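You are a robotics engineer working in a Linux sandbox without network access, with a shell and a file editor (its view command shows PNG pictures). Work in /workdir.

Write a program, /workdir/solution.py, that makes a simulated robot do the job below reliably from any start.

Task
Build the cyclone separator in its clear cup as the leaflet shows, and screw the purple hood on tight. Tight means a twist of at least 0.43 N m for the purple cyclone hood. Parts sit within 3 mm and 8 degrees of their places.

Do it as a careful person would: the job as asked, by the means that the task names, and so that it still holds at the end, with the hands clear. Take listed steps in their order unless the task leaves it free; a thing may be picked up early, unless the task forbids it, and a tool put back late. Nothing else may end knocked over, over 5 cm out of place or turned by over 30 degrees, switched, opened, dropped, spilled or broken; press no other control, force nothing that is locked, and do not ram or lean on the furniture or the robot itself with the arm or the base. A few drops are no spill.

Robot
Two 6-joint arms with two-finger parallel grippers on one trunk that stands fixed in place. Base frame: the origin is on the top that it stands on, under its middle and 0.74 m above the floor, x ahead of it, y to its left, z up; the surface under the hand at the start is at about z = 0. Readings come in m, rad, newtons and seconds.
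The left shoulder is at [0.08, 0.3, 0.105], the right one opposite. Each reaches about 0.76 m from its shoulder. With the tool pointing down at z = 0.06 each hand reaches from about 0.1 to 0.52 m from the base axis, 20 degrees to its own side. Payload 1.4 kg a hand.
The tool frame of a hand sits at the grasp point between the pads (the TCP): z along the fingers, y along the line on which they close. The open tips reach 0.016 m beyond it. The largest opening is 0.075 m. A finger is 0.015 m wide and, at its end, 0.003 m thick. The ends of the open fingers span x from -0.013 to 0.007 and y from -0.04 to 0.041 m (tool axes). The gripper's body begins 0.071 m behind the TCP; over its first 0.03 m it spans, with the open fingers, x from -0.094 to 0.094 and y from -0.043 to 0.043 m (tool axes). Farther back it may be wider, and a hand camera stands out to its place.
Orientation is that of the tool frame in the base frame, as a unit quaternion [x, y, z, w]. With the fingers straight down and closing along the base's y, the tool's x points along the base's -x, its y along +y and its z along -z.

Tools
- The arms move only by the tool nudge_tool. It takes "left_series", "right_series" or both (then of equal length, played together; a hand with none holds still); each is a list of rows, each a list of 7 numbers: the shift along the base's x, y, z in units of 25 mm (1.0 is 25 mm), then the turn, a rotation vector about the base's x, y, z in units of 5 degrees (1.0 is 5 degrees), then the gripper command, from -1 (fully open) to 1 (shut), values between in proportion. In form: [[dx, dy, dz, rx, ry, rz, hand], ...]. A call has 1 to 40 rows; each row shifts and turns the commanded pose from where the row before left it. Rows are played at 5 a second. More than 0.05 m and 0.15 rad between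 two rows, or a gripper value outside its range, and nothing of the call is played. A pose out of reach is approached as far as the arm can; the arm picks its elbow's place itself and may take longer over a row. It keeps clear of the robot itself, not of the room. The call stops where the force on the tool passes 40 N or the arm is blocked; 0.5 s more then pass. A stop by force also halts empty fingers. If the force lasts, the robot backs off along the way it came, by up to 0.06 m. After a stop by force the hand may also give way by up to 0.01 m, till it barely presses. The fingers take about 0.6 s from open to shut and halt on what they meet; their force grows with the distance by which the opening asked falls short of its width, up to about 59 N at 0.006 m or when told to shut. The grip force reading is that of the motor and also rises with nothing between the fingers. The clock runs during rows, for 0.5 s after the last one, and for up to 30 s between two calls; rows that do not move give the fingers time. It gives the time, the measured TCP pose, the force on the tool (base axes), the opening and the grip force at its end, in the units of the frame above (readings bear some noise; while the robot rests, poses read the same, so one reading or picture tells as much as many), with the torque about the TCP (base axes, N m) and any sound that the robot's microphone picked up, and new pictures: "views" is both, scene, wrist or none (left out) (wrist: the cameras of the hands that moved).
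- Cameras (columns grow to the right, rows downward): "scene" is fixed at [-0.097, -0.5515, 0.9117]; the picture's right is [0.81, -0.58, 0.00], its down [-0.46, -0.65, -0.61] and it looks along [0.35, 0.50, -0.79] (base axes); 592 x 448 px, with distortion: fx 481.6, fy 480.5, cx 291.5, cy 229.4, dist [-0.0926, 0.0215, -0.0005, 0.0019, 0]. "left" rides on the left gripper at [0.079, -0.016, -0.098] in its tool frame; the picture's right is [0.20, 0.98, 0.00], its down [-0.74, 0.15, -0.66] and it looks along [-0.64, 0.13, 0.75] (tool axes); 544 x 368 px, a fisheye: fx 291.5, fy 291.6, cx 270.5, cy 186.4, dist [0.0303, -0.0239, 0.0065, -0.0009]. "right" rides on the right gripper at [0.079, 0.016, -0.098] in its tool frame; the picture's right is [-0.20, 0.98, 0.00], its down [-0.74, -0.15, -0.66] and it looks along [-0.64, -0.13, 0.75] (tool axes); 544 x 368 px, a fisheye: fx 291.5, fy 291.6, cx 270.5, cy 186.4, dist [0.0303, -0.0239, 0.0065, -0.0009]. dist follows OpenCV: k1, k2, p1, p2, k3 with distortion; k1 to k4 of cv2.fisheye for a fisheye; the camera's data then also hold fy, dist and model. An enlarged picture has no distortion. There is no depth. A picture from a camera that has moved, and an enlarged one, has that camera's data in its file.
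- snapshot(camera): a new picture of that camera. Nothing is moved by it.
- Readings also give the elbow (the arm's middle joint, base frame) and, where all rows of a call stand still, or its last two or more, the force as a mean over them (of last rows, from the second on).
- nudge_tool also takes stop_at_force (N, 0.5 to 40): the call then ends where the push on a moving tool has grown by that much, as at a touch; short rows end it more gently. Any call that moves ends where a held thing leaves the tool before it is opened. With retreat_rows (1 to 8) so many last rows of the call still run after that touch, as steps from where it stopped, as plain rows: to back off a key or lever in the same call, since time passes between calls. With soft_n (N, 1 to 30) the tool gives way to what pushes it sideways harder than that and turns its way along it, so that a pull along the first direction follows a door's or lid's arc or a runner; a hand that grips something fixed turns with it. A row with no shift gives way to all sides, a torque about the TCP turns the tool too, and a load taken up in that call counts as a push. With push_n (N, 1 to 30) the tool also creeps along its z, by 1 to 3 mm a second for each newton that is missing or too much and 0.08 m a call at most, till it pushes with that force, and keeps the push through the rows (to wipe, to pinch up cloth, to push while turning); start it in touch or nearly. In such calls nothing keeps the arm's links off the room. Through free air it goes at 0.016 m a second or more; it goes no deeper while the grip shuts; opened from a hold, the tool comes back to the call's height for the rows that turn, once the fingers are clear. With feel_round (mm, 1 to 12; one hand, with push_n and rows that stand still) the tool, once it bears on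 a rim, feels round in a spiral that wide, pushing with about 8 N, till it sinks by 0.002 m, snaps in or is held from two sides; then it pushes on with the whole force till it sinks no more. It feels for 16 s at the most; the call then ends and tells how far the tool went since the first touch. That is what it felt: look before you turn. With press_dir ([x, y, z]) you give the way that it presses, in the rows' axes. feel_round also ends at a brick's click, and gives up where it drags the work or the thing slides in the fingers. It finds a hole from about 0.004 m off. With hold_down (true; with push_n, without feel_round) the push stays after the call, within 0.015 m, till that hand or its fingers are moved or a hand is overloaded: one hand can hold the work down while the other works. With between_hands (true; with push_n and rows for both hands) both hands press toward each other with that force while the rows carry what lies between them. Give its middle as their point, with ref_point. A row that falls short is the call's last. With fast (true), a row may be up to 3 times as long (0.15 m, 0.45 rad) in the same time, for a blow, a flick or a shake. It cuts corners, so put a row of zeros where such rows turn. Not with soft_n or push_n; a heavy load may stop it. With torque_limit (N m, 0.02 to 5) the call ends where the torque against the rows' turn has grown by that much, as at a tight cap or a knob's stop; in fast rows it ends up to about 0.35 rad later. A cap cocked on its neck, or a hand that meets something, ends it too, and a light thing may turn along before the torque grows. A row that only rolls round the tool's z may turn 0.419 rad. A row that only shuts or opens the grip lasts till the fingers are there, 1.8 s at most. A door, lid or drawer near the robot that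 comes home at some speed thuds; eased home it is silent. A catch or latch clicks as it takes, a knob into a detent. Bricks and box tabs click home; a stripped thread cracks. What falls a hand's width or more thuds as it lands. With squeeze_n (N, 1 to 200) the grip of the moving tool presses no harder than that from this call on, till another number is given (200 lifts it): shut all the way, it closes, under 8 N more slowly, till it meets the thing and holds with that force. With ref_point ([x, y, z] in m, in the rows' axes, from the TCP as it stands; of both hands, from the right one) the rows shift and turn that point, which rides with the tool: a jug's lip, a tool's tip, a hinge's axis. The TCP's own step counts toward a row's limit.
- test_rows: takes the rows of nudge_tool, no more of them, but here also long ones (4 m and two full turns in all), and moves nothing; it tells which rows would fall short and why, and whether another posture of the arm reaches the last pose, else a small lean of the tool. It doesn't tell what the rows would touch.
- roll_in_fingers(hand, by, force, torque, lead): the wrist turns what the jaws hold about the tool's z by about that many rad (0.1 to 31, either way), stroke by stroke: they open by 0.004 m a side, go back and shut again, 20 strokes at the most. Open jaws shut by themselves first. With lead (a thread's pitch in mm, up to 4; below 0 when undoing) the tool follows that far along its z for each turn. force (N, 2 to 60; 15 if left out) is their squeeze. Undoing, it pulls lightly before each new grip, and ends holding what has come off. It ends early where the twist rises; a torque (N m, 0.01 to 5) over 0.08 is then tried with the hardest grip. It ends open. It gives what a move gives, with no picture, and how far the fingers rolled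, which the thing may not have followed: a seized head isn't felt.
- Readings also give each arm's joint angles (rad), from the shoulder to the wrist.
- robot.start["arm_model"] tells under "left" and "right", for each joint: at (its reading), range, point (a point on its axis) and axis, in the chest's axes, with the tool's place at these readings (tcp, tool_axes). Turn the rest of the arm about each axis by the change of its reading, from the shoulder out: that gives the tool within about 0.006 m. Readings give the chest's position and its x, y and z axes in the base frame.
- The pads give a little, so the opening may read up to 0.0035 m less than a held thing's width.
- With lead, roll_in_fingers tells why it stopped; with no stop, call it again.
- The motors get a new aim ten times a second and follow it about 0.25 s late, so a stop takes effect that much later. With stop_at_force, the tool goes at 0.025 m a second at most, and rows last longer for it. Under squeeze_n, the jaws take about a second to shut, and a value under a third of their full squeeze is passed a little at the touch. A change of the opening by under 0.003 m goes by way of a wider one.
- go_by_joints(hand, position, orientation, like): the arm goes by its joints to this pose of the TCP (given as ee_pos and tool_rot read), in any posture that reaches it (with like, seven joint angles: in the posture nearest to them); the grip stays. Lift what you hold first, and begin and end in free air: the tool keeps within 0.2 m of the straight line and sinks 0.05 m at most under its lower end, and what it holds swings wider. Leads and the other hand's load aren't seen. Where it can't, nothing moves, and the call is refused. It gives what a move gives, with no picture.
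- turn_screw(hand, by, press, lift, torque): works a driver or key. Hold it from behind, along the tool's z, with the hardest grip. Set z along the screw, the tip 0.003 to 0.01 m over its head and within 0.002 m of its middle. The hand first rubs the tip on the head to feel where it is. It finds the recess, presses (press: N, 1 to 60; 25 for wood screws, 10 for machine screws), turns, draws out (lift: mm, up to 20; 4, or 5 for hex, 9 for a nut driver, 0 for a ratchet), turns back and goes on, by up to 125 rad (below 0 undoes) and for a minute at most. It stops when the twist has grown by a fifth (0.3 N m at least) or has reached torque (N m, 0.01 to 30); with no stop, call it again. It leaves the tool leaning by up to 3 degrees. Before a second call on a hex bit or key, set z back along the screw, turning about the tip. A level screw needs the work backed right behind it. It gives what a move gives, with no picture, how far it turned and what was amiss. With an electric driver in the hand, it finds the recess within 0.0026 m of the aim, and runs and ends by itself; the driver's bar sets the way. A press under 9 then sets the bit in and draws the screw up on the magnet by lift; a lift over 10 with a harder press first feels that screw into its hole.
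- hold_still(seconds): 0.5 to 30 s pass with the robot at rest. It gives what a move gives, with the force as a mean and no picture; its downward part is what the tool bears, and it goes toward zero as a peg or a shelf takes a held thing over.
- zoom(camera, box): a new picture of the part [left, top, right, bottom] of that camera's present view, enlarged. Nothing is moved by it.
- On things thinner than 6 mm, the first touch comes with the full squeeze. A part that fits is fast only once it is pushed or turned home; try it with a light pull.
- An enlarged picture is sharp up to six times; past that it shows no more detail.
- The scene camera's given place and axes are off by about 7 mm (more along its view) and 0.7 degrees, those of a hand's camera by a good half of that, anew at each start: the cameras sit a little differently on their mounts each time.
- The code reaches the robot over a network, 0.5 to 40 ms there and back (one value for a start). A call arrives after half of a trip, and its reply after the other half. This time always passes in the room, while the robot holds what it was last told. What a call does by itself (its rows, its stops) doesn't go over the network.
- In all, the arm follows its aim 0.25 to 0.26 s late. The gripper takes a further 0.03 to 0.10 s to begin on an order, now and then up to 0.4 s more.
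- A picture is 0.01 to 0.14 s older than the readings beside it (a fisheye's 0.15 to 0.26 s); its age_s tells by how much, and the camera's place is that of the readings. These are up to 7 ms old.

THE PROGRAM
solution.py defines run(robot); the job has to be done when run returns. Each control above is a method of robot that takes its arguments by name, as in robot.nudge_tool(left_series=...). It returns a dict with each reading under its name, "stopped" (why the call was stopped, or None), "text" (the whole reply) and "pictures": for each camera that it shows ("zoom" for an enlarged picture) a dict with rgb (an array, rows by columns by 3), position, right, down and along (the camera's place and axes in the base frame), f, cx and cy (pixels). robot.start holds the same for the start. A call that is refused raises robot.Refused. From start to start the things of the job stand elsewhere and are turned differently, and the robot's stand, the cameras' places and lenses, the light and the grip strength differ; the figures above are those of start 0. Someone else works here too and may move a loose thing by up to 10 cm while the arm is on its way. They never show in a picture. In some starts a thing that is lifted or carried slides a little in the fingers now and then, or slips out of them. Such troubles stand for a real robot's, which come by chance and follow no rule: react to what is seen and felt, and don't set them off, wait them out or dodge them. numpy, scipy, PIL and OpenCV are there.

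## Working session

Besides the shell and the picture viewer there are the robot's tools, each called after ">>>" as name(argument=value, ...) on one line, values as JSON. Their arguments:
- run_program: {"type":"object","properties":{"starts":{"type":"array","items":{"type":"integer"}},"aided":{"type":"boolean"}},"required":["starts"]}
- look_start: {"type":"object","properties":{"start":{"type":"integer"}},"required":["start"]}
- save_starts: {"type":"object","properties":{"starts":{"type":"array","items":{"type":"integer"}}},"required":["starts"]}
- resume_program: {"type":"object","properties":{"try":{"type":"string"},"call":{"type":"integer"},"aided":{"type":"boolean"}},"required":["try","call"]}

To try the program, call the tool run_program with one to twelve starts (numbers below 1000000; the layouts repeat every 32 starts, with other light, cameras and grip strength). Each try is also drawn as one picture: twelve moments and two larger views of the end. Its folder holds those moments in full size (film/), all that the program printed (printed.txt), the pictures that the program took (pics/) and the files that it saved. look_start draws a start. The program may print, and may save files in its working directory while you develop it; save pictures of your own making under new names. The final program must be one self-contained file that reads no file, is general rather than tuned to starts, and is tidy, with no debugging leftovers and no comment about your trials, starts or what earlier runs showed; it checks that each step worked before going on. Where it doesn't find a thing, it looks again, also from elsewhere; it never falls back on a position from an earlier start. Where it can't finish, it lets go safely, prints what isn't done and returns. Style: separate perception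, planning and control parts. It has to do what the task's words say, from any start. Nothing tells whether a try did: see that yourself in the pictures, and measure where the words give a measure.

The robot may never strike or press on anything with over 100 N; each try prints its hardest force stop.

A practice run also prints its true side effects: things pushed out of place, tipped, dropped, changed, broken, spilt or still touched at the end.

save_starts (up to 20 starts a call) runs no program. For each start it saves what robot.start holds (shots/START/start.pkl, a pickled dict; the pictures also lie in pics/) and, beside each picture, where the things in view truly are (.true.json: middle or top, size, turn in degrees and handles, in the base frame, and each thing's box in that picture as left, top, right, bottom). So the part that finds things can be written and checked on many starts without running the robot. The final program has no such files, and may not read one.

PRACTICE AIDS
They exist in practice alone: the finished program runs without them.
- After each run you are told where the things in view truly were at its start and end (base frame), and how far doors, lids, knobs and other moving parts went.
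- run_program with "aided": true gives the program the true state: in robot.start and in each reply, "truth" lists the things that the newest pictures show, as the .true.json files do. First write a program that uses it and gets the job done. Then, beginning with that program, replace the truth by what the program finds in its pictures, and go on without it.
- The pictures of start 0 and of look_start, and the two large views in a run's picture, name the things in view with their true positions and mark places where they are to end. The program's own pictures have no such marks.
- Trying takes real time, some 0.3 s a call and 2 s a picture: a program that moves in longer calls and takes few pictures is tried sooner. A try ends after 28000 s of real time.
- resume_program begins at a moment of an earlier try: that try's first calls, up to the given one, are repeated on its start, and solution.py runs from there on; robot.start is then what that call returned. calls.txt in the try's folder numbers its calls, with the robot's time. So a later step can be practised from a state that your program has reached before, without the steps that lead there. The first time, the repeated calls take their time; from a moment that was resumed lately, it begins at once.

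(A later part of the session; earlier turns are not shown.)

```bash
cd /workdir; cat src/d_planning.py
```

```text
# =============================================================================
# Planning: clearance and paths
# =============================================================================

ROOMY = 0.05        # clearances above this are all the same
TIGHT = 0.003       # the least clearance that is allowed
BERTH = 0.025       # the clearance wanted on the way
ROW_TIME = 0.2


@dataclass
class Load:
    """A part in the fingers, with its pose in the tool frame."""
    thing: Thing
    pose: np.ndarray


class Space:
    """All that one arm has to keep clear of; the hand also stays above the floor."""

    def __init__(self, model, things, other_arm, floor=0.0):
        self.model, self.things, self.other_arm, self.floor = model, things, other_arm, floor

    def among(self, things):
        return Space(self.model, [*self.things, *things], self.other_arm, self.floor)

    def clearance(self, joints, opening, load=None, target=None):
        """The least distance to anything, for each set of joint angles.

        With a target the hand is at work on it: the fingers may touch it, and
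        may come closer to the table and the assembly, which are known best.
        """
        upper, *_, tool = self.model.links(joints)
        fingers = moved_balls(tool, finger_balls(opening))
        links, hand = np.split(arm_balls(self.model, joints), [sum(map(len, LINK_BALLS))], 1)
        if load:
            hull = load.thing.kind.shape.hull
            carried = moved_balls(tool @ load.pose, np.c_[hull, np.zeros(len(hull))])
            hand = np.concatenate([hand, carried], 1)
        leeway = 3 if target else 1
        tips = (fingers[..., 2] - fingers[..., 3]).min(1) - self.floor
        found = [np.where(tips > 0.0015, ROOMY, tips) if target else tips,
                 (hand[..., 2] - hand[..., 3]).min(1) - self.floor]
        for thing in self.things:
            if load and thing is load.thing:
                continue
            found.append(self.to_thing(thing, hand))
            if thing.kind is not ARM_FOOT:
                found.append(self.to_thing(thing, links))
            if thing is not target:
                found.append(self.to_thing(thing, fingers) * (leeway if thing.fixed else 1))
        found.append(self.to_balls(hand, moved_balls(upper, LINK_BALLS[0])))
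        found.append(self.to_balls(np.concatenate([links, hand, fingers[:, ::6]], 1)[:, ::2],
                                   self.other_arm[None]) - 0.02)
        return np.minimum(np.min(found, 0), ROOMY)

    @staticmethod
    def to_thing(thing, balls):
        reach = thing.kind.shape.size + ROOMY + balls[..., 3]
        near = ((balls[..., :3] - thing.middle) ** 2).sum(-1) < reach ** 2
        distance = np.full(near.shape, np.inf)
        if near.any():
            distance[near] = thing.distance(balls[near][:, :3]) - balls[near][:, 3]
        return distance.min(1)

    @staticmethod
    def to_balls(balls, others):
        a, b = balls[..., :3], others[..., :3]
        square = ((a * a).sum(-1)[:, :, None] + (b * b).sum(-1)[:, None]
                  - 2 * a @ b.swapaxes(1, 2))
        return (np.sqrt(np.abs(square)) - balls[..., 3:] - others[:, None, :, 3]).min((1, 2))


def efforts(model, joints):
    """How long each leg between joint angles is, turns counted as metres too."""
    tools = model.tool(joints)
    steps = gap(tools[1:], tools[:-1])
    return np.max([norm(steps[:, :3], axis=1), 0.33 * norm(steps[:, 3:], axis=1),
                   0.25 * np.abs(np.diff(joints, axis=0)).max(1)], 0)


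def timed(model, corners, speed):
    """Joint angles row by row along the corners, starting and ending gently."""
    dense = np.vstack([np.linspace(a, b, 6)[:-1] for a, b in zip(corners, corners[1:])]
                      + [corners[-1]])
    along = np.r_[0, np.cumsum(efforts(model, dense) + 1e-9)]
    count = int(np.ceil(along[-1] / (speed * ROW_TIME)))
    ticks = np.linspace(0, along[-1], 4 * count + 1)
    even = np.c_[tuple(np.interp(ticks, along, column) for column in dense.T)]
    padded = np.pad(even, ((4, 4), (0, 0)), "edge")
    return np.lib.stride_tricks.sliding_window_view(padded, 5, axis=0).mean(-1)[::4]


def raised(model, joints, random, count=150):
    """Joint angles that lift the hand from here, by various amounts and ways."""
    tool = model.tool(joints)
    out = (place(tool) - model.foot) * (1, 1, 0)
    radius = norm(out)
    rise, pull, lean = random.random((3, count, 1))
    steps = np.c_[rise * (0, 0, 0.22) + pull ** 2 * (0.3 - radius) * out / radius,
                  lean ** 2 * np.cross(out / radius, (0, 0, 1)) * 35 * DEG]
    options = model.solve(twist(steps, place(tool)) @ tool)
    return np.vstack([joints, options[joint_room(options) > 0.04]])


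def routes(space, start, end, opening, load=None, berth=BERTH):
    """Collision-free ways between two postures, as lists of corners, best first."""
    random = np.random.default_rng(0)
    first, second = (raised(space.model, joints, random) for joints in (start, end))
    picks = [(0, 0)] + [(random.integers(len(first)) * (random.random() > 0.2),
                         random.integers(len(second)) * (random.random() > 0.2))
                        for _ in range(120)]
    ways = [np.array([start, first[i], second[j], end]) for i, j in dict.fromkeys(picks)]
    lengths = [efforts(space.model, way).sum() for way in ways]
    at_ends = space.clearance(np.array([start, end]), opening, load)
    least = min(TIGHT * berth / BERTH, at_ends.min() - 0.001)
    found = []
    for index in np.argsort(lengths):
        if len(found) > 2 and lengths[index] > sorted(cost for cost, _ in found)[1]:
            break
        clear = space.clearance(timed(space.model, ways[index], 0.06), opening, load)
        if clear.min() > least:
            crowding = np.maximum(1 - clear / berth, 0) ** 2
            found.append((lengths[index] + 0.4 * crowding.sum(), index))
    return [ways[index] for _, index in sorted(found)[:4]]


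def parkings(side):
    """High postures that are turned away from the other arm."""
    outward, radius = np.array([(45, 80, 115, 115), (0.25, 0.25, 0.25, 0.38)])
    return backward(side, shift(*BASE * (1, side, 0)) @ rz(side * outward * DEG)
                    @ shift(radius, 0, 0.28) @ pointing(0, 42 * DEG))


def lookouts(space, count=2500):
    """Assorted postures in which the hand is well clear of everything."""
    low, high = (-110, 0.1, 0.14, -75, -10, -25), (110, 0.5, 0.32, 75, 55, 25)
    azimuth, radius, height, yaw, pitch, roll = np.random.default_rng(0).uniform(
        low, high, (count, 6)).T
    joints = space.model.solve(shift(*space.model.foot) @ rz(azimuth * DEG)
                               @ shift(radius, 0, height)
                               @ pointing(yaw * DEG, pitch * DEG, roll * DEG))
    joints = joints[joint_room(joints) > 0.07]
    return joints[space.clearance(joints, FULL_OPENING) > BERTH]


# =============================================================================
# Planning: which hand grips a part how
# =============================================================================

PITCHES = np.arange(-20, 61, 5) * DEG
SPINS = np.arange(24) * 15 * DEG
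BACK_OFF = shift(z=-0.045)
LOOK_ABOVE = 0.007
LIFT = 0.025
LEAST_ROOM = 0.01
DETOUR_COST = 12.0
HIGHEST_COST = 45.0
STROKE_STEP = 5 * DEG


@dataclass
class Spot:
    """Where a part is to be put, and the heights above it that matter on the way."""
    pose: np.ndarray
    entry: float = 0.005
    clear: float = LIFT
    final: bool = False
    period: float = 0.0
    neighbours: tuple = ()      # things that may come to stand round it

    def above(self, height):
        return shift(z=height) @ self.pose


@dataclass
class Move:
    """One pick and place; the grip is the tool's pose in the part's frame."""
    cost: float
    hand: str
    thing: Thing
    grip: np.ndarray
    spot: Spot
    grip_at_spot: np.ndarray

    def resembles(self, other):
        """From 0 to 1, how much the other move comes to the same."""
        angle = norm(gap(self.thing.pose @ self.grip, other.thing.pose @ other.grip)[3:])
        return (self.hand == other.hand) * np.exp(-(angle / (25 * DEG)) ** 2)


def openings(kind):
    """The fingers' opening before they grip a part, and when they let it go."""
    width = kind.width * MM
    return min(width + 0.024, FULL_OPENING), width + 0.011


def grips(kind):
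    """Tool poses in the part's frame: a row for each way to hold it, a column for each spin."""
    pitch, side = grid(PITCHES, (-1, 1) if kind.aside else (0,))
    height = (kind.tips + 5 * np.cos(pitch) + 6.5 * np.abs(np.sin(pitch))) * MM
    ways = shift(0, side * kind.aside * MM, height) @ pointing(0, pitch) @ shift(*-PAD)
    return rz(SPINS) @ ways[:, None]


def posture_cost(space, tools, opening, load=None, target=None):
    """What speaks against each tool pose: tight room, joint limits, a long reach."""
    joints = space.model.solve(tools)
    room = joint_room(joints)
    valid = room > LEAST_ROOM
    cost = np.full(room.shape, np.inf)
    if valid.any():
        clear = space.clearance(joints[valid], opening, load, target)
        reach = norm((place(tools[valid]) - space.model.foot)[:, :2], axis=1)
        cost[valid] = np.where(clear > 0, (0.02 / np.clip(clear, 1e-4, 0.02)) ** 2 - 1, np.inf)
        cost[valid] += (np.maximum(0.15 / room[valid], 1) ** 2 - 1 + ((reach - 0.3) / 0.25) ** 2
                        + (joints[valid][:, 5] / (90 * DEG)) ** 2)
    return cost


def worst_cost(space, stages, opening, target):
    """The highest cost over several stages, each checked only where the earlier ones work."""
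    cost = np.zeros(stages[0].shape[:-2])
    for tools in stages:
        cost[joint_room(space.model.solve(tools)) < LEAST_ROOM] = np.inf
    for tools in stages:
        open_ = np.isfinite(cost)
        cost[open_] = np.maximum(cost[open_], posture_cost(space, tools[open_], opening,
                                                           target=target))
    return cost


def pick_cost(space, thing, pose, grip):
    tools = pose @ grip
    cost = worst_cost(space, [tools, tools @ BACK_OFF, shift(z=LIFT) @ tools],
                      openings(thing.kind)[0], thing)
    pitch = np.arccos(np.clip(-grip[..., 2, 2], -1, 1)) * np.sign(-grip[..., 2, 0])
    level = np.abs(tools[..., 2, 1]) < np.sin(8 * DEG)
    return np.where(level, cost + ((pitch - 22 * DEG) / (20 * DEG)) ** 2, np.inf)


def over_spot(model, kind, spot, grip):
    """The tool with the part over the assembly, leaning it as little as the reach allows."""
    out = (place(spot.pose) - model.foot) * (1, 1, 0)
    axis = np.cross(out / norm(out), (0, 0, 1))
    tools = None
    for lean in np.array([18, 12, 6, 0]) * DEG:
        part = spot.above(spot.clear + kind.shape.radius * np.sin(lean))
        option = twist(np.r_[0, 0, 0, axis * lean], place(part)) @ part @ grip
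        fits = joint_room(model.solve(option)) > 0.06
        tools = option if tools is None else np.where(fits[..., None, None], option, tools)
    return tools


def place_cost(space, thing, spot, grip):
    tools = spot.pose @ grip
    stages = [tools, tools @ BACK_OFF, spot.above(spot.entry + LOOK_ABOVE) @ grip,
              over_spot(space.model, thing.kind, spot, grip)]
    cost = worst_cost(space.among(spot.neighbours), stages, openings(thing.kind)[1], thing)
    return np.where(np.abs(tools[..., 2, 1]) < np.sin(20 * DEG), cost, np.inf)


def spin_to(target, pose, period):
    """The turn about the target's axis that it allows and that is nearest to the pose."""
    spin = heading(inv(target) @ pose)
    return round(spin / period) * period if period else spin


def tool_for(arm, target, period):
    """The tool pose that brings the arm's load to the target with the least turning."""
    return target @ rz(spin_to(target, arm.held.pose, period)) @ inv(arm.load.pose)


def pairings(period):
    """Which spins at the pick (rows) go with which at the place (columns)."""
    if not period:
        return np.zeros((len(SPINS), len(SPINS)))
    return np.where(np.abs(wrap(SPINS[:, None] - SPINS, period)) < DEG, 0, np.inf)


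class MovePlanner:
    """Ranks the ways of bringing parts to spots, in the world as it stands."""

    def __init__(self, spaces):
        self.spaces = spaces
        self.known = {}

    def table(self, cost_of, hand, thing, where):
        key = (cost_of, hand, thing if cost_of is pick_cost else thing.kind, id(where))
            self.known[key] = where, cost_of(self.spaces[hand], thing, where, grips(thing.kind))
        return self.known[key][1]

    def direct(self, thing, spot, start=None, count=60):
        """The best single moves to the spot, from the part's pose or another start."""
        start = thing.pose if start is None else start
        grip = grips(thing.kind)
        moves = []
        for hand in self.spaces:
            picking = self.table(pick_cost, hand, thing, start)
            if np.isfinite(picking).any():
                placing = self.table(place_cost, hand, thing, spot)
                cost = picking[:, :, None] + placing[:, None] + pairings(spot.period)
                best, ends = cost.min(2), cost.argmin(2)
                for index in np.argsort(best, axis=None)[:count]:
                    way, spin = np.unravel_index(index, best.shape)
                    if best[way, spin] < HIGHEST_COST:
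                        moves.append(Move(best[way, spin], hand, thing, grip[way, spin], spot,
                                          grip[way, ends[way, spin]]))
        return sorted(moves, key=lambda move: move.cost)

    def cost(self, thing, spot, start=None):
        return min((move.cost for move in self.direct(thing, spot, start, 1)), default=np.inf)

    def costs(self, things, spots):
        return np.minimum([[self.cost(thing, spot) for spot in spots] for thing in things],
                          HIGHEST_COST)

    def match(self, things, spots):
        """The part and spot to begin with: the pair that would lose most by waiting."""
        crowded = [replace(spot, neighbours=[Thing(things[0].kind, other.pose, fixed=True)
                                             for other in spots if other is not spot])
                   for spot in spots]
        now = self.costs(things, spots)
        later = self.costs(things, crowded) if len(spots) > 1 else now
        urgency = later - 1.5 * now
        i, j = max(zip(*linear_sum_assignment(now + 0.5 * later)), key=lambda pair: urgency[pair])
        return things[i], spots[j]

    def moves(self, thing, spot, stopovers):
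        """The first moves toward the spot, best first: direct ones, or to a stopover."""
        moves = self.direct(thing, spot)
        if not moves or moves[0].cost > DETOUR_COST + 6:
            for stopover in stopovers():
                first = self.direct(thing, stopover, count=3)
                onward = self.cost(thing, spot, stopover.pose) if first else np.inf
                for move in first:
                    move.cost += onward + DETOUR_COST
                moves += [move for move in first if np.isfinite(move.cost)]
        return sorted(moves, key=lambda move: move.cost)


def screwing_stroke(spaces, hood):
    """The hand and the grips, in clockwise order, of the best stroke on the hood."""
    yaws = -np.arange(72 + 20) * STROKE_STEP
    grip = rz(yaws) @ grips(HOOD)[:, :1]
    tools = shift(*place(hood.pose)) @ grip
    best = (np.inf, None, None)
    for hand, space in spaces.items():
        stages = [tools, shift(z=0.006) @ tools, tools @ BACK_OFF]
        cost = worst_cost(space, stages, openings(HOOD)[0], hood)
        cost += ((PITCHES[:, None] - 20 * DEG) / (20 * DEG)) ** 2
        for count in (21, 17, 13, 9):
            worst = np.lib.stride_tricks.sliding_window_view(cost, count, axis=1).max(-1)
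            way, first = np.unravel_index(worst.argmin(), worst.shape)
            total = worst[way, first] + 100 / count
            if total < best[0]:
                best = (total, hand, grip[way, first:first + count])
    return best[1:]
```

```bash
cd /workdir; cat src/e_control.py src/f_scouting.py
```

```text
# =============================================================================
# Control: one arm
# =============================================================================

FRICTION_LAG = np.array([0.3, 0.75, 0.5, 0.45, 0.3, 0.3]) * DEG
BACKLASH = np.array([0.175, 0, 0, 0, 0, 0]) * DEG
TRAVEL, CARRY, APPROACH, INSERT = 0.2, 0.15, 0.06, 0.03     # metres a second
ROW_UNITS = np.repeat([25 * MM, 5 * DEG], 3)
MOST_ROWS = 40


class Link:
    """The robot and its latest readings."""

    def __init__(self, robot):
        self.robot, self.readings = robot, dict(robot.start)

    def call(self, control, **arguments):
        try:
            reply = getattr(self.robot, control)(**arguments)
        except self.robot.Refused as refusal:
            raise Trouble(f"{control} was refused: {refusal}") from None
        self.readings.update(reply)
        return reply


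class Arm:
    """Moves one arm through joint angles, making up for the lag of its soft joints."""

    def __init__(self, link, name):
        self.link, self.name, self.side = link, name, SIDE[name]
        self.aim = self.readout
        self.trend = np.zeros(6, int)                       # the way each joint last turned
        self.lags = np.outer((0, 1, -1), FRICTION_LAG)      # one row for each trend
        self.opening, self.load = FULL_OPENING, None
        self.home, self.parking = self.readout, parkings(self.side)[0]
        camera = reported_pose(link.readings["pictures"][name])
        tool = shift(*self.read("ee_pos"))
        tool[:3, :3] = Rotation.from_quat(self.read("tool_rot")).as_matrix()
        self.calibration = Calibration(ArmModel(self.side, inv(tool) @ camera))

    def read(self, what):
        return np.array(self.link.readings[f"{self.name}_{what}"])

    @property
    def readout(self):
        return np.delete(self.read("joint angles"), 2)

    @property
    def joints(self):
        return self.readout - self.trend * BACKLASH

    @property
    def model(self):
        return self.calibration.model

    @property
    def tool(self):
        return self.model.tool(self.joints)

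    @property
    def width(self):
        return float(self.read("gripper_width"))

    @property
    def held(self):
        """The part in the fingers, where it now is."""
        return self.load.thing.at(self.tool @ self.load.pose)

    def series(self, aims):
        poses = forward(self.side, np.vstack([self.aim, aims]))
        fingers = np.full(len(aims), 1 - 2 * self.opening / FULL_OPENING)
        rows = np.c_[gap(poses[1:], poses[:-1]) / ROW_UNITS, fingers]
        return {f"{self.name}_series": rows.tolist()}

    def reaches(self, postures):
        """Whether the robot itself would let the arm take these postures in turn."""
        return "every row is in reach" in self.link.call("test_rows", **self.series(postures))["text"]

    def check_reach(self, tool):
        if not self.reaches(self.model.solve(line(self.tool, tool, 5)[1:])):
            raise Trouble(f"the {self.name} arm cannot get there")

    def play(self, aims, **options):
        aims = np.vstack([self.aim, aims])
        parts = (efforts(self.model, aims) / 0.044).astype(int) + 1
        aims = np.vstack([np.linspace(a, b, n + 1)[1:] for a, b, n in zip(aims, aims[1:], parts)])
        for first in range(0, len(aims), MOST_ROWS):
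            batch = aims[first:first + MOST_ROWS]
            stopped = self.link.call("nudge_tool", **self.series(batch), **options)["stopped"]
            self.aim = self.readout if stopped else batch[-1]
            if stopped:
                raise Trouble(f"the {self.name} arm was stopped: {stopped}")

    def reset_aim(self):
        """Makes the robot's commanded pose the present one, from which rows then count."""
        aim = self.readout
        tool = forward(self.side, aim)
        self.link.call("go_by_joints", hand=self.name, position=place(tool).tolist(),
                       orientation=Rotation.from_matrix(tool[:3, :3]).as_quat().tolist(),
                       like=self.read("joint angles").tolist())
        self.aim = aim

    def follow(self, corners, speed, touching=False):
        """Moves through the joint angles, aiming ahead of each joint that has to turn."""
        reached = self.joints
        aim = self.readout + np.clip(self.aim - self.readout, self.lags[-1], self.lags[1])
        aims, driven, each = [], np.zeros(6, bool), np.arange(6)
        for joints in timed(self.model, np.vstack([reached, corners]), speed)[1:]:
            ahead = joints - reached
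            turns = (np.abs(ahead) > 0.1 * DEG) | (driven & (ahead * self.trend > 0))
            self.trend = np.where(turns, np.sign(ahead), self.trend).astype(int)
            reached, driven = np.where(turns, joints, reached), driven | turns
            aim = np.where(turns, joints + self.trend * BACKLASH + self.lags[self.trend, each], aim)
            aims.append(aim)
        self.play(aims + [aim] * (speed > INSERT))
        if touching:
            return
        if efforts(self.model, np.array([self.joints, corners[-1]]))[0] > 0.016:
            self.reset_aim()
            raise Trouble(f"the {self.name} arm fell short")
        surprise = driven * np.clip(self.aim - self.readout - self.lags[self.trend, each], -DEG, DEG)
        self.lags[self.trend, each] += 0.5 * surprise
        self.lags[-self.trend, each] += 0.2 * surprise

    def straight(self, tools, speed, touching=False):
        """Moves the tool in straight lines through the poses."""
        tools = [self.tool, *tools]
        corners = self.model.solve(np.vstack([line(a, b)[1:] for a, b in zip(tools, tools[1:])]))
        if joint_room(corners).min() < -0.01:
            raise Trouble(f"the {self.name} arm cannot reach that far")
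        self.follow(corners, speed, touching)

    def settle(self, tool, point, tolerance):
        """Corrects the tool till a point on it is within the tolerance, seen from above."""
        for _ in range(3):
            if norm((apply(self.tool, point[None]) - apply(tool, point[None]))[0, :2]) < tolerance:
                break
            self.straight([tool], INSERT)

    def set_fingers(self, opening, **options):
        self.opening = opening
        self.play([self.aim] * 3, **options)

    def holds(self, kind):
        return self.opening == 0 and abs(self.width / MM - kind.width) < min(3.5, 0.7 * kind.width)

    def grip(self, thing):
        self.set_fingers(0.0, squeeze_n=thing.kind.squeeze)
        if not self.holds(thing.kind):
            raise Trouble(f"the fingers closed to {self.width / MM:.0f} mm")
        self.load = Load(thing, inv(self.tool) @ thing.pose)

    def let_go(self, opening):
        """Stops pressing, then opens the fingers."""
        self.play([self.readout])
        self.load = None
        self.set_fingers(opening)


# =============================================================================
# Control: the hands' ways over the bench
# =============================================================================

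TALLEST_PART = 0.11


class Mover:
    """Brings one hand at a time from posture to posture, while the other is parked."""

    def __init__(self, arms, bench):
        self.arms, self.bench, self.active = arms, bench, None

    def space(self, arm, high=False):
        """What the arm has to avoid; high also keeps it above parts that are not known."""
        other, = (other for other in self.arms.values() if other is not arm)
        return Space(arm.model, self.bench.obstacles, arm_balls(other.model, other.parking),
                     TALLEST_PART if high else 0.0)

    def spaces(self):
        return {name: self.space(arm) for name, arm in self.arms.items() if arm.calibration.done}

    def rise(self):
        """Lifts both hands from where they start."""
        for arm in self.arms.values():
            up = shift(z=0.015) @ arm.tool
            leaning = shift(*place(up)[:2], 0.2) @ pointing(0, 25 * DEG)
            arm.follow(arm.model.solve(np.array([up, leaning])), CARRY, touching=True)
            arm.reset_aim()

    def travel(self, arm, end, opening=None):
        if joint_room(end) < 0:
            raise Trouble(f"the {arm.name} arm cannot reach that far")
        if self.active not in (None, arm):
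            self.park(self.active)
        if opening is not None:
            arm.opening = opening
        width = max(arm.opening, arm.width)
        space = self.space(arm, high=bool(self.bench.missing()))
        if space.clearance(np.array([arm.joints, end]), width, arm.load).min() < TIGHT:
            space = self.space(arm)
        for way in routes(space, arm.joints, end, width, arm.load):
            if arm.reaches(timed(arm.model, way, 0.4)[1:]):
                self.active = arm
                arm.follow(way[1:], CARRY if arm.load else TRAVEL)
                return
        raise Trouble(f"no free way was found for the {arm.name} arm")

    def park(self, arm):
        if np.abs(arm.joints - arm.parking).max() > 3 * DEG:
            self.travel(arm, arm.parking)
        self.active = None

    def back_off(self, arm):
        """Draws the hand back along its fingers, or else upward, as far as it can."""
        tools = np.array([arm.tool @ BACK_OFF, shift(z=0.045) @ arm.tool, shift(z=0.02) @ arm.tool])
        for tool in tools[joint_room(arm.model.solve(tools)) > 0][:1]:
            arm.straight([tool], APPROACH)


# =============================================================================
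# The job: what is known of the bench
# =============================================================================

SEARCH_ORDER = [STAND, HOOD, SKIRT, DISC, CONE, DECK, SHROUD, CARTRIDGE, TUBE]
BEFORE_THE_ROBOT = ((0.3, 0.0), 0.2, 0.5)


class Bench:
    """The things that have been found, and the spots where parts may go."""

    def __init__(self):
        self.things, self.jig = [], None
        self.robot_base = np.eye(4)

    @property
    def surroundings(self):
        fixtures = [Thing(MAST, self.robot_base)]
        fixtures += [Thing(ARM_FOOT, self.robot_base @ shift(*BASE * (1, side, 0)))
                     for side in SIDE.values()]
        if self.jig:
            fixtures += [Thing(zone, self.jig.pose) for zone in (LEAFLET_ZONE, NEIGHBOUR_ZONES)]
        return fixtures

    @property
    def obstacles(self):
        return self.things + self.surroundings

    @property
    def region(self):
        """The centre and half sizes of the area in which parts may lie."""
        return (0.3, place(self.jig.pose)[1]), 0.32, 0.46

    @property
    def assembly(self):
        return [thing for thing in self.things if thing.fixed]

    def loose(self, kind):
        return [thing for thing in self.things if thing.kind is kind and not thing.fixed]

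    def but(self, *things):
        return [thing for thing in self.things if thing not in things]

    def missing(self):
        """How many of each kind have not been found."""
        lacking = {kind: max(1, BUILD_ORDER.count(kind)) - sum(t.kind is kind for t in self.things)
                   for kind in SEARCH_ORDER}
        return {kind: count for kind, count in lacking.items() if count > 0}

    def free(self, points, radius, things):
        return np.min([thing.distance(points * (1, 1, 0) + (0, 0, 0.008)) for thing in things], 0) > radius

    def seats(self, kind):
        """The places in the assembly that are open to a part of this kind."""
        decks = [thing.pose for thing in self.assembly if thing.kind is DECK]
        axis = decks[0] if kind in (CONE, DISC) else self.jig.pose @ rz(np.pi / 2)
        axis = levelled(axis, kind.seat * MM)
        poses = [axis @ shift(*hole) for hole in circle(HOLE_CIRCLE, 6)] if kind is CONE else [axis]
        taken = [place(thing.pose) for thing in self.assembly if thing.kind is kind]
        return [Spot(pose, (kind.entry - kind.seat) * MM, (kind.clear - kind.seat) * MM, True,
                     kind.period) for pose in poses
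                if all(norm(place(pose) - other) > 0.015 for other in taken)]

    def stopovers(self, thing, count=12):
        """Spots nearby where the part may be put down, to be gripped anew."""
        kind, others = thing.kind, self.but(thing) + self.surroundings
        points = table_points((0.32, place(self.jig.pose)[1]), 0.2, 0.36, 0.04)
        points = points[self.free(points, kind.shape.size + 0.025, others)]
        points = points[np.argsort(norm(points - thing.middle, axis=1))]
        spots = [Spot(shift(*point)) for point in points[::len(points) // count + 1]]
        if kind is CONE:
            spots = [Spot(stand.pose @ shift(x * MM, y * MM, 0.010), 0.030, 0.048)
                     for stand in self.loose(STAND) for x, y, _, _ in STAND_HOLES]
            spots = [spot for spot in spots if all(
                norm(place(spot.pose) - place(cone.pose)) > 0.015 for cone in self.loose(CONE))]
        if tilt(thing.pose) > 45 * DEG:
            spots += [Spot(pose) for point in points[:12:6]
                      for pose in resting_poses(kind, point, True)[::3]]
        return spots


# =============================================================================
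# The job: taking pictures
# =============================================================================

class Eyes:
    """Takes pictures, and knows where their cameras were and what the robot covers."""

    def __init__(self, link, arms, bench):
        self.link, self.arms, self.bench = link, arms, bench
        self.first_pictures = link.readings["pictures"]
        self.scene_pose = reported_pose(self.first_pictures["scene"])
        self.table_tints = {}

    def pose(self, camera):
        arm = self.arms.get(camera)
        return arm.model.camera(arm.joints) if arm else self.scene_pose

    def view(self, camera, picture):
        covers = [moved_balls(self.bench.robot_base, balls) for balls in MAST_COVERS]
        for name, arm in self.arms.items():
            margin = 0.008 if name != camera else 0.0005 if arm.calibration.done else 0.004
            groups = arm_covers(arm.model, arm.joints, arm.width, margin)
            covers += groups[:-1] if name == camera else groups
        view = View(picture, self.pose(camera), covers)
        view.table_tint = self.table_tints.get(camera)
        return view

    def wide(self, camera):
        view = self.view(camera, self.link.call("snapshot", camera=camera)["pictures"][camera])
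        tint = view.measure_table(table_points(*BEFORE_THE_ROBOT, 0.012))
        if tint is not None:
            view.table_tint = self.table_tints[camera] = tint
        return view

    def zoom(self, camera, box):
        return self.view(camera, self.link.call("zoom", camera=camera, box=box)["pictures"]["zoom"])

    def close(self, camera, points):
        """An enlarged view of the points."""
        lens = Lens(self.first_pictures[camera])
        return self.zoom(camera, lens.box_round(apply(inv(self.pose(camera)), points), 75))

    def tiles(self, region):
        """Enlarged views of the scene camera that together show the region."""
        whole = View(self.first_pictures["scene"], self.scene_pose, [])
        points = table_points(*region, 0.02) + (0, 0, 0.025)
        pixels = whole.project(points[whole.shows(points)])
        if not len(pixels):
            return []
        picture = np.array([whole.lens.width, whole.lens.height])
        size = picture * np.clip(whole.scale(points.mean(0)) / 1000, 1 / 6, 1)
        low = np.minimum(pixels.min(0) - 0.05 * size, picture - size).clip(0)
        high = np.minimum(pixels.max(0) - 0.95 * size, picture - size).clip(low)
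        counts = np.ceil((high - low) / (0.9 * size)).astype(int) + 1
        corners = np.c_[tuple(grid(*map(np.linspace, low, high, counts)))]
        return [self.zoom("scene", [int(value) for value in (*corner, *(corner + size))])
                for corner in corners
                if (np.abs(pixels - corner - size / 2) < 0.45 * size).all(1).sum() > 10]

    def scene_past(self, arm, joints):
        """What the scene camera would show with the arm in that posture."""
        return View(self.first_pictures["scene"], self.scene_pose,
                    arm_covers(arm.model, joints, FULL_OPENING, 0))

    def would_show(self, arm, postures, points):
        """Which points the hand camera would show well, from each posture."""
        covers = arm_covers(arm.model, arm.joints, FULL_OPENING, 0.006)[4:-1]
        now = View(self.first_pictures[arm.name], self.pose(arm.name), covers)
        alike = apply(now.pose @ inv(arm.model.camera(postures)), points)
        return now.shows(alike) & now.lens.inside(now.project(alike), 25) & (now.scale(alike) > 600)


# =============================================================================
# The job: finding the things and keeping track of them
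# =============================================================================

class Scout:
    """Looks for things with all three cameras, and checks on them as the work goes on."""

    def __init__(self, arms, bench, eyes, mover):
        self.arms, self.bench, self.eyes, self.mover = arms, bench, eyes, mover

    def survey(self):
        self.find_jig()
        views = self.eyes.tiles(self.bench.region)
        for arm in sorted(self.arms.values(),
                          key=lambda arm: -norm(arm.model.foot - self.bench.jig.middle)):
            views += self.calibrate(arm)
        ready = [arm for arm in self.arms.values() if arm.calibration.done]
        if not ready:
            raise Trouble("no hand camera could make out the jig")
        drift = [place(arm.model.tool(arm.home) - forward(arm.side, arm.home)) for arm in ready]
        self.bench.robot_base = shift(*np.mean(drift, 0)[:2])
        self.search(views)

    def find_jig(self):
        """Finds the jig, from which all places are then counted."""
        points = table_points(*BEFORE_THE_ROBOT, 0.02)
        hidden = {name: np.ones(len(points)) for name in self.arms}
        for _ in range(4):
            for name, arm in self.arms.items():
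                postures = parkings(arm.side)
                covered = np.array([~self.eyes.scene_past(arm, joints).shows(points)
                                    for joints in postures])
                best = (covered @ hidden[name] + 0.01 * hidden[name].sum() * np.arange(4)).argmin()
                hidden[name] *= 1 + 9 * covered[best]
                arm.parking = postures[best]
                self.mover.park(arm)
            self.eyes.wide("scene")
            for jig in find(self.eyes.tiles(BEFORE_THE_ROBOT), JIG, 1, BEFORE_THE_ROBOT, []):
                jig = Thing(JIG, levelled(jig.pose), fixed=True)
                view = self.eyes.close("scene", jig.hull)
                pose, fit = measure_camera(view, jig, 0.5, SCENE_CAMERA_DOUBT)
                if fit.support > SURE - 0.1:
                    self.eyes.scene_pose, self.bench.jig, self.bench.things = pose, jig, [jig]
                    return
        raise Trouble("the jig with the cup was not found")

    def calibrate(self, arm, wanted=6):
        """Sights the jig from several postures; gives the wide views that were taken."""
        jig, calibration = self.bench.jig, arm.calibration
        postures = lookouts(self.mover.space(arm, high=True))
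        shown = self.eyes.would_show(arm, postures, apply(jig.pose, JIG.dabs)).mean(1)
        postures, shown, views = postures[shown > 0.8], shown[shown > 0.8], []
        for _ in range(min(2 * wanted, len(postures))):
            away = norm(place(arm.model.camera(postures)) - jig.middle, axis=1)
            worth = (calibration.gain(postures) + 8 * shown - 10 * away
                     - 0.5 * np.abs(postures - arm.joints).max(1))
            shown[worth.argmax()] = -np.inf
            try:
                self.mover.travel(arm, postures[worth.argmax()], FULL_OPENING)
            except Trouble:
                continue
            views += self.sight_jig(arm)
            if len(views) >= wanted:
                calibration.tcp = measure_tcp(views, arm.model.nominal_mount)
                calibration.solve()
                if calibration.done:
                    break
        return views

    def sight_jig(self, arm):
        jig, calibration = self.bench.jig, arm.calibration
        wide = self.eyes.wide(arm.name)
        for doubt in sorted({np.clip(3 * calibration.doubt(arm.joints), 2, 9), 9}):
            pose, fit = measure_camera(wide, jig, doubt, HAND_CAMERA_DOUBT)
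            if fit.support > SURE - 0.1:
                close = self.eyes.close(arm.name, apply(wide.pose @ inv(pose), jig.hull))
                close.pose = pose
                wide.pose, fit = measure_camera(close, jig, 0.5, HAND_CAMERA_DOUBT)
                if fit.support > SURE - 0.05:
                    calibration.add(arm.joints, wide.pose, fit.information)
                    return [wide]
        return []

    def search(self, views, region=None, looks=8):
        """Finds the missing things, looking with the hands where the views show nothing."""
        bench, region = self.bench, region or self.bench.region
        points = table_points(*region, 0.025) + (0, 0, 0.02)
        weights = np.ones(len(points))
        for look in range(looks + 1):
            for kind, count in bench.missing().items():
                bench.things += find(views, kind, count, region, bench.obstacles)
            if not bench.missing() or look == looks:
                return
            weights *= bench.free(points, 0.005, bench.obstacles)
            for view in views:
                weights[view.unhidden(points, bench.things)] *= 0.2
            views, looked_at = self.look_at(points, weights / (weights.sum() + 1e-12))
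            weights[looked_at] *= 0.5

    def look_at(self, points, weights):
        """Views from the posture that shows most of the weighted points, and those points."""
        options = []
        for name in self.mover.spaces():
            arm = self.arms[name]
            postures = lookouts(self.mover.space(arm, high=True))
            shown = self.eyes.would_show(arm, postures, points)
            worth = shown @ weights * (1.5 if arm is self.mover.active else 1)
            options += [(worth[i], arm, postures[i], shown[i]) for i in np.argsort(-worth)[:4]]
        for _, arm, posture, shown in sorted(options, key=lambda option: -option[0]):
            try:
                self.mover.travel(arm, posture, FULL_OPENING)
            except Trouble:
                continue
            return [self.eyes.wide(arm.name)], shown
        raise Trouble("neither hand can look round")

    def follow_moves(self, views):
        """Finds loose things again that the views no longer show at their places."""
        for thing in self.bench.things:
            others = self.bench.but(thing)
            if not thing.fixed and has_left(views, thing, others):
                for moved in find(views, thing.kind, 1, (thing.middle, 0.12, 0.12),
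                                  others + self.bench.surroundings):
                    thing.pose = moved.pose

    def update(self, kind):
        """Brings the bench up to date before a part of this kind is fetched."""
        views = self.eyes.tiles(self.bench.region)
        self.follow_moves(views)
        if self.bench.missing():
            if self.mover.active:
                views.append(self.eyes.wide(self.mover.active.name))
            self.search(views, looks=8 if kind in self.bench.missing() else 0)
        if not self.bench.loose(kind):
            raise Trouble("it was not found")

    def confirm(self, arm, thing):
        """Measures a part that the hand is about to grip; Trouble if it has been moved."""
        others, expected = self.bench.but(thing), thing.middle
        wide = self.eyes.wide(arm.name)
        view = self.eyes.close(arm.name, np.vstack([thing.hull + 0.012, thing.hull - 0.012]))
        fit = measure_loose(view, thing, others)
        if fit.support < SURE or has_left([view], thing.at(fit.pose), others):
            self.bench.things.remove(thing)
            self.search([wide, *self.eyes.tiles((expected, 0.15, 0.15))], (expected, 0.13, 0.13), 2)
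            raise Trouble("it is no longer where it was seen")
        thing.pose = fit.pose
        if norm(thing.middle - expected) > 0.012:
            raise Trouble("it has been moved")

    def check_grip(self, arm):
        """Measures how the part sits in the fingers."""
        if not arm.holds(arm.load.thing.kind):
            raise Trouble("it has slipped from the fingers")
        view = self.eyes.close(arm.name, arm.held.hull)
        fit = measure_held(view, arm.held, self.bench.but(arm.load.thing), arm.tool)
        if fit.support > SURE - 0.1:
            arm.load.pose = inv(arm.tool) @ fit.pose

    def apparent(self, arm, spot, part):
        """The spot's pose as the hand camera sees it, with the view that shows it."""
        if not spot.final:
            return spot.pose, self.eyes.close(arm.name, part.hull)
        assembly = self.bench.assembly
        view = self.eyes.close(arm.name, np.vstack([part.hull, *(t.hull for t in assembly[-7:])]))
        loose = [thing for thing in self.bench.things if not thing.fixed]
        others = [part] + [thing for thing in loose if norm(thing.middle - part.middle) > 1e-6
                           and not (arm.load and thing is arm.load.thing)]
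        return measure_assembly(view, assembly, others).motion @ spot.pose, view
```

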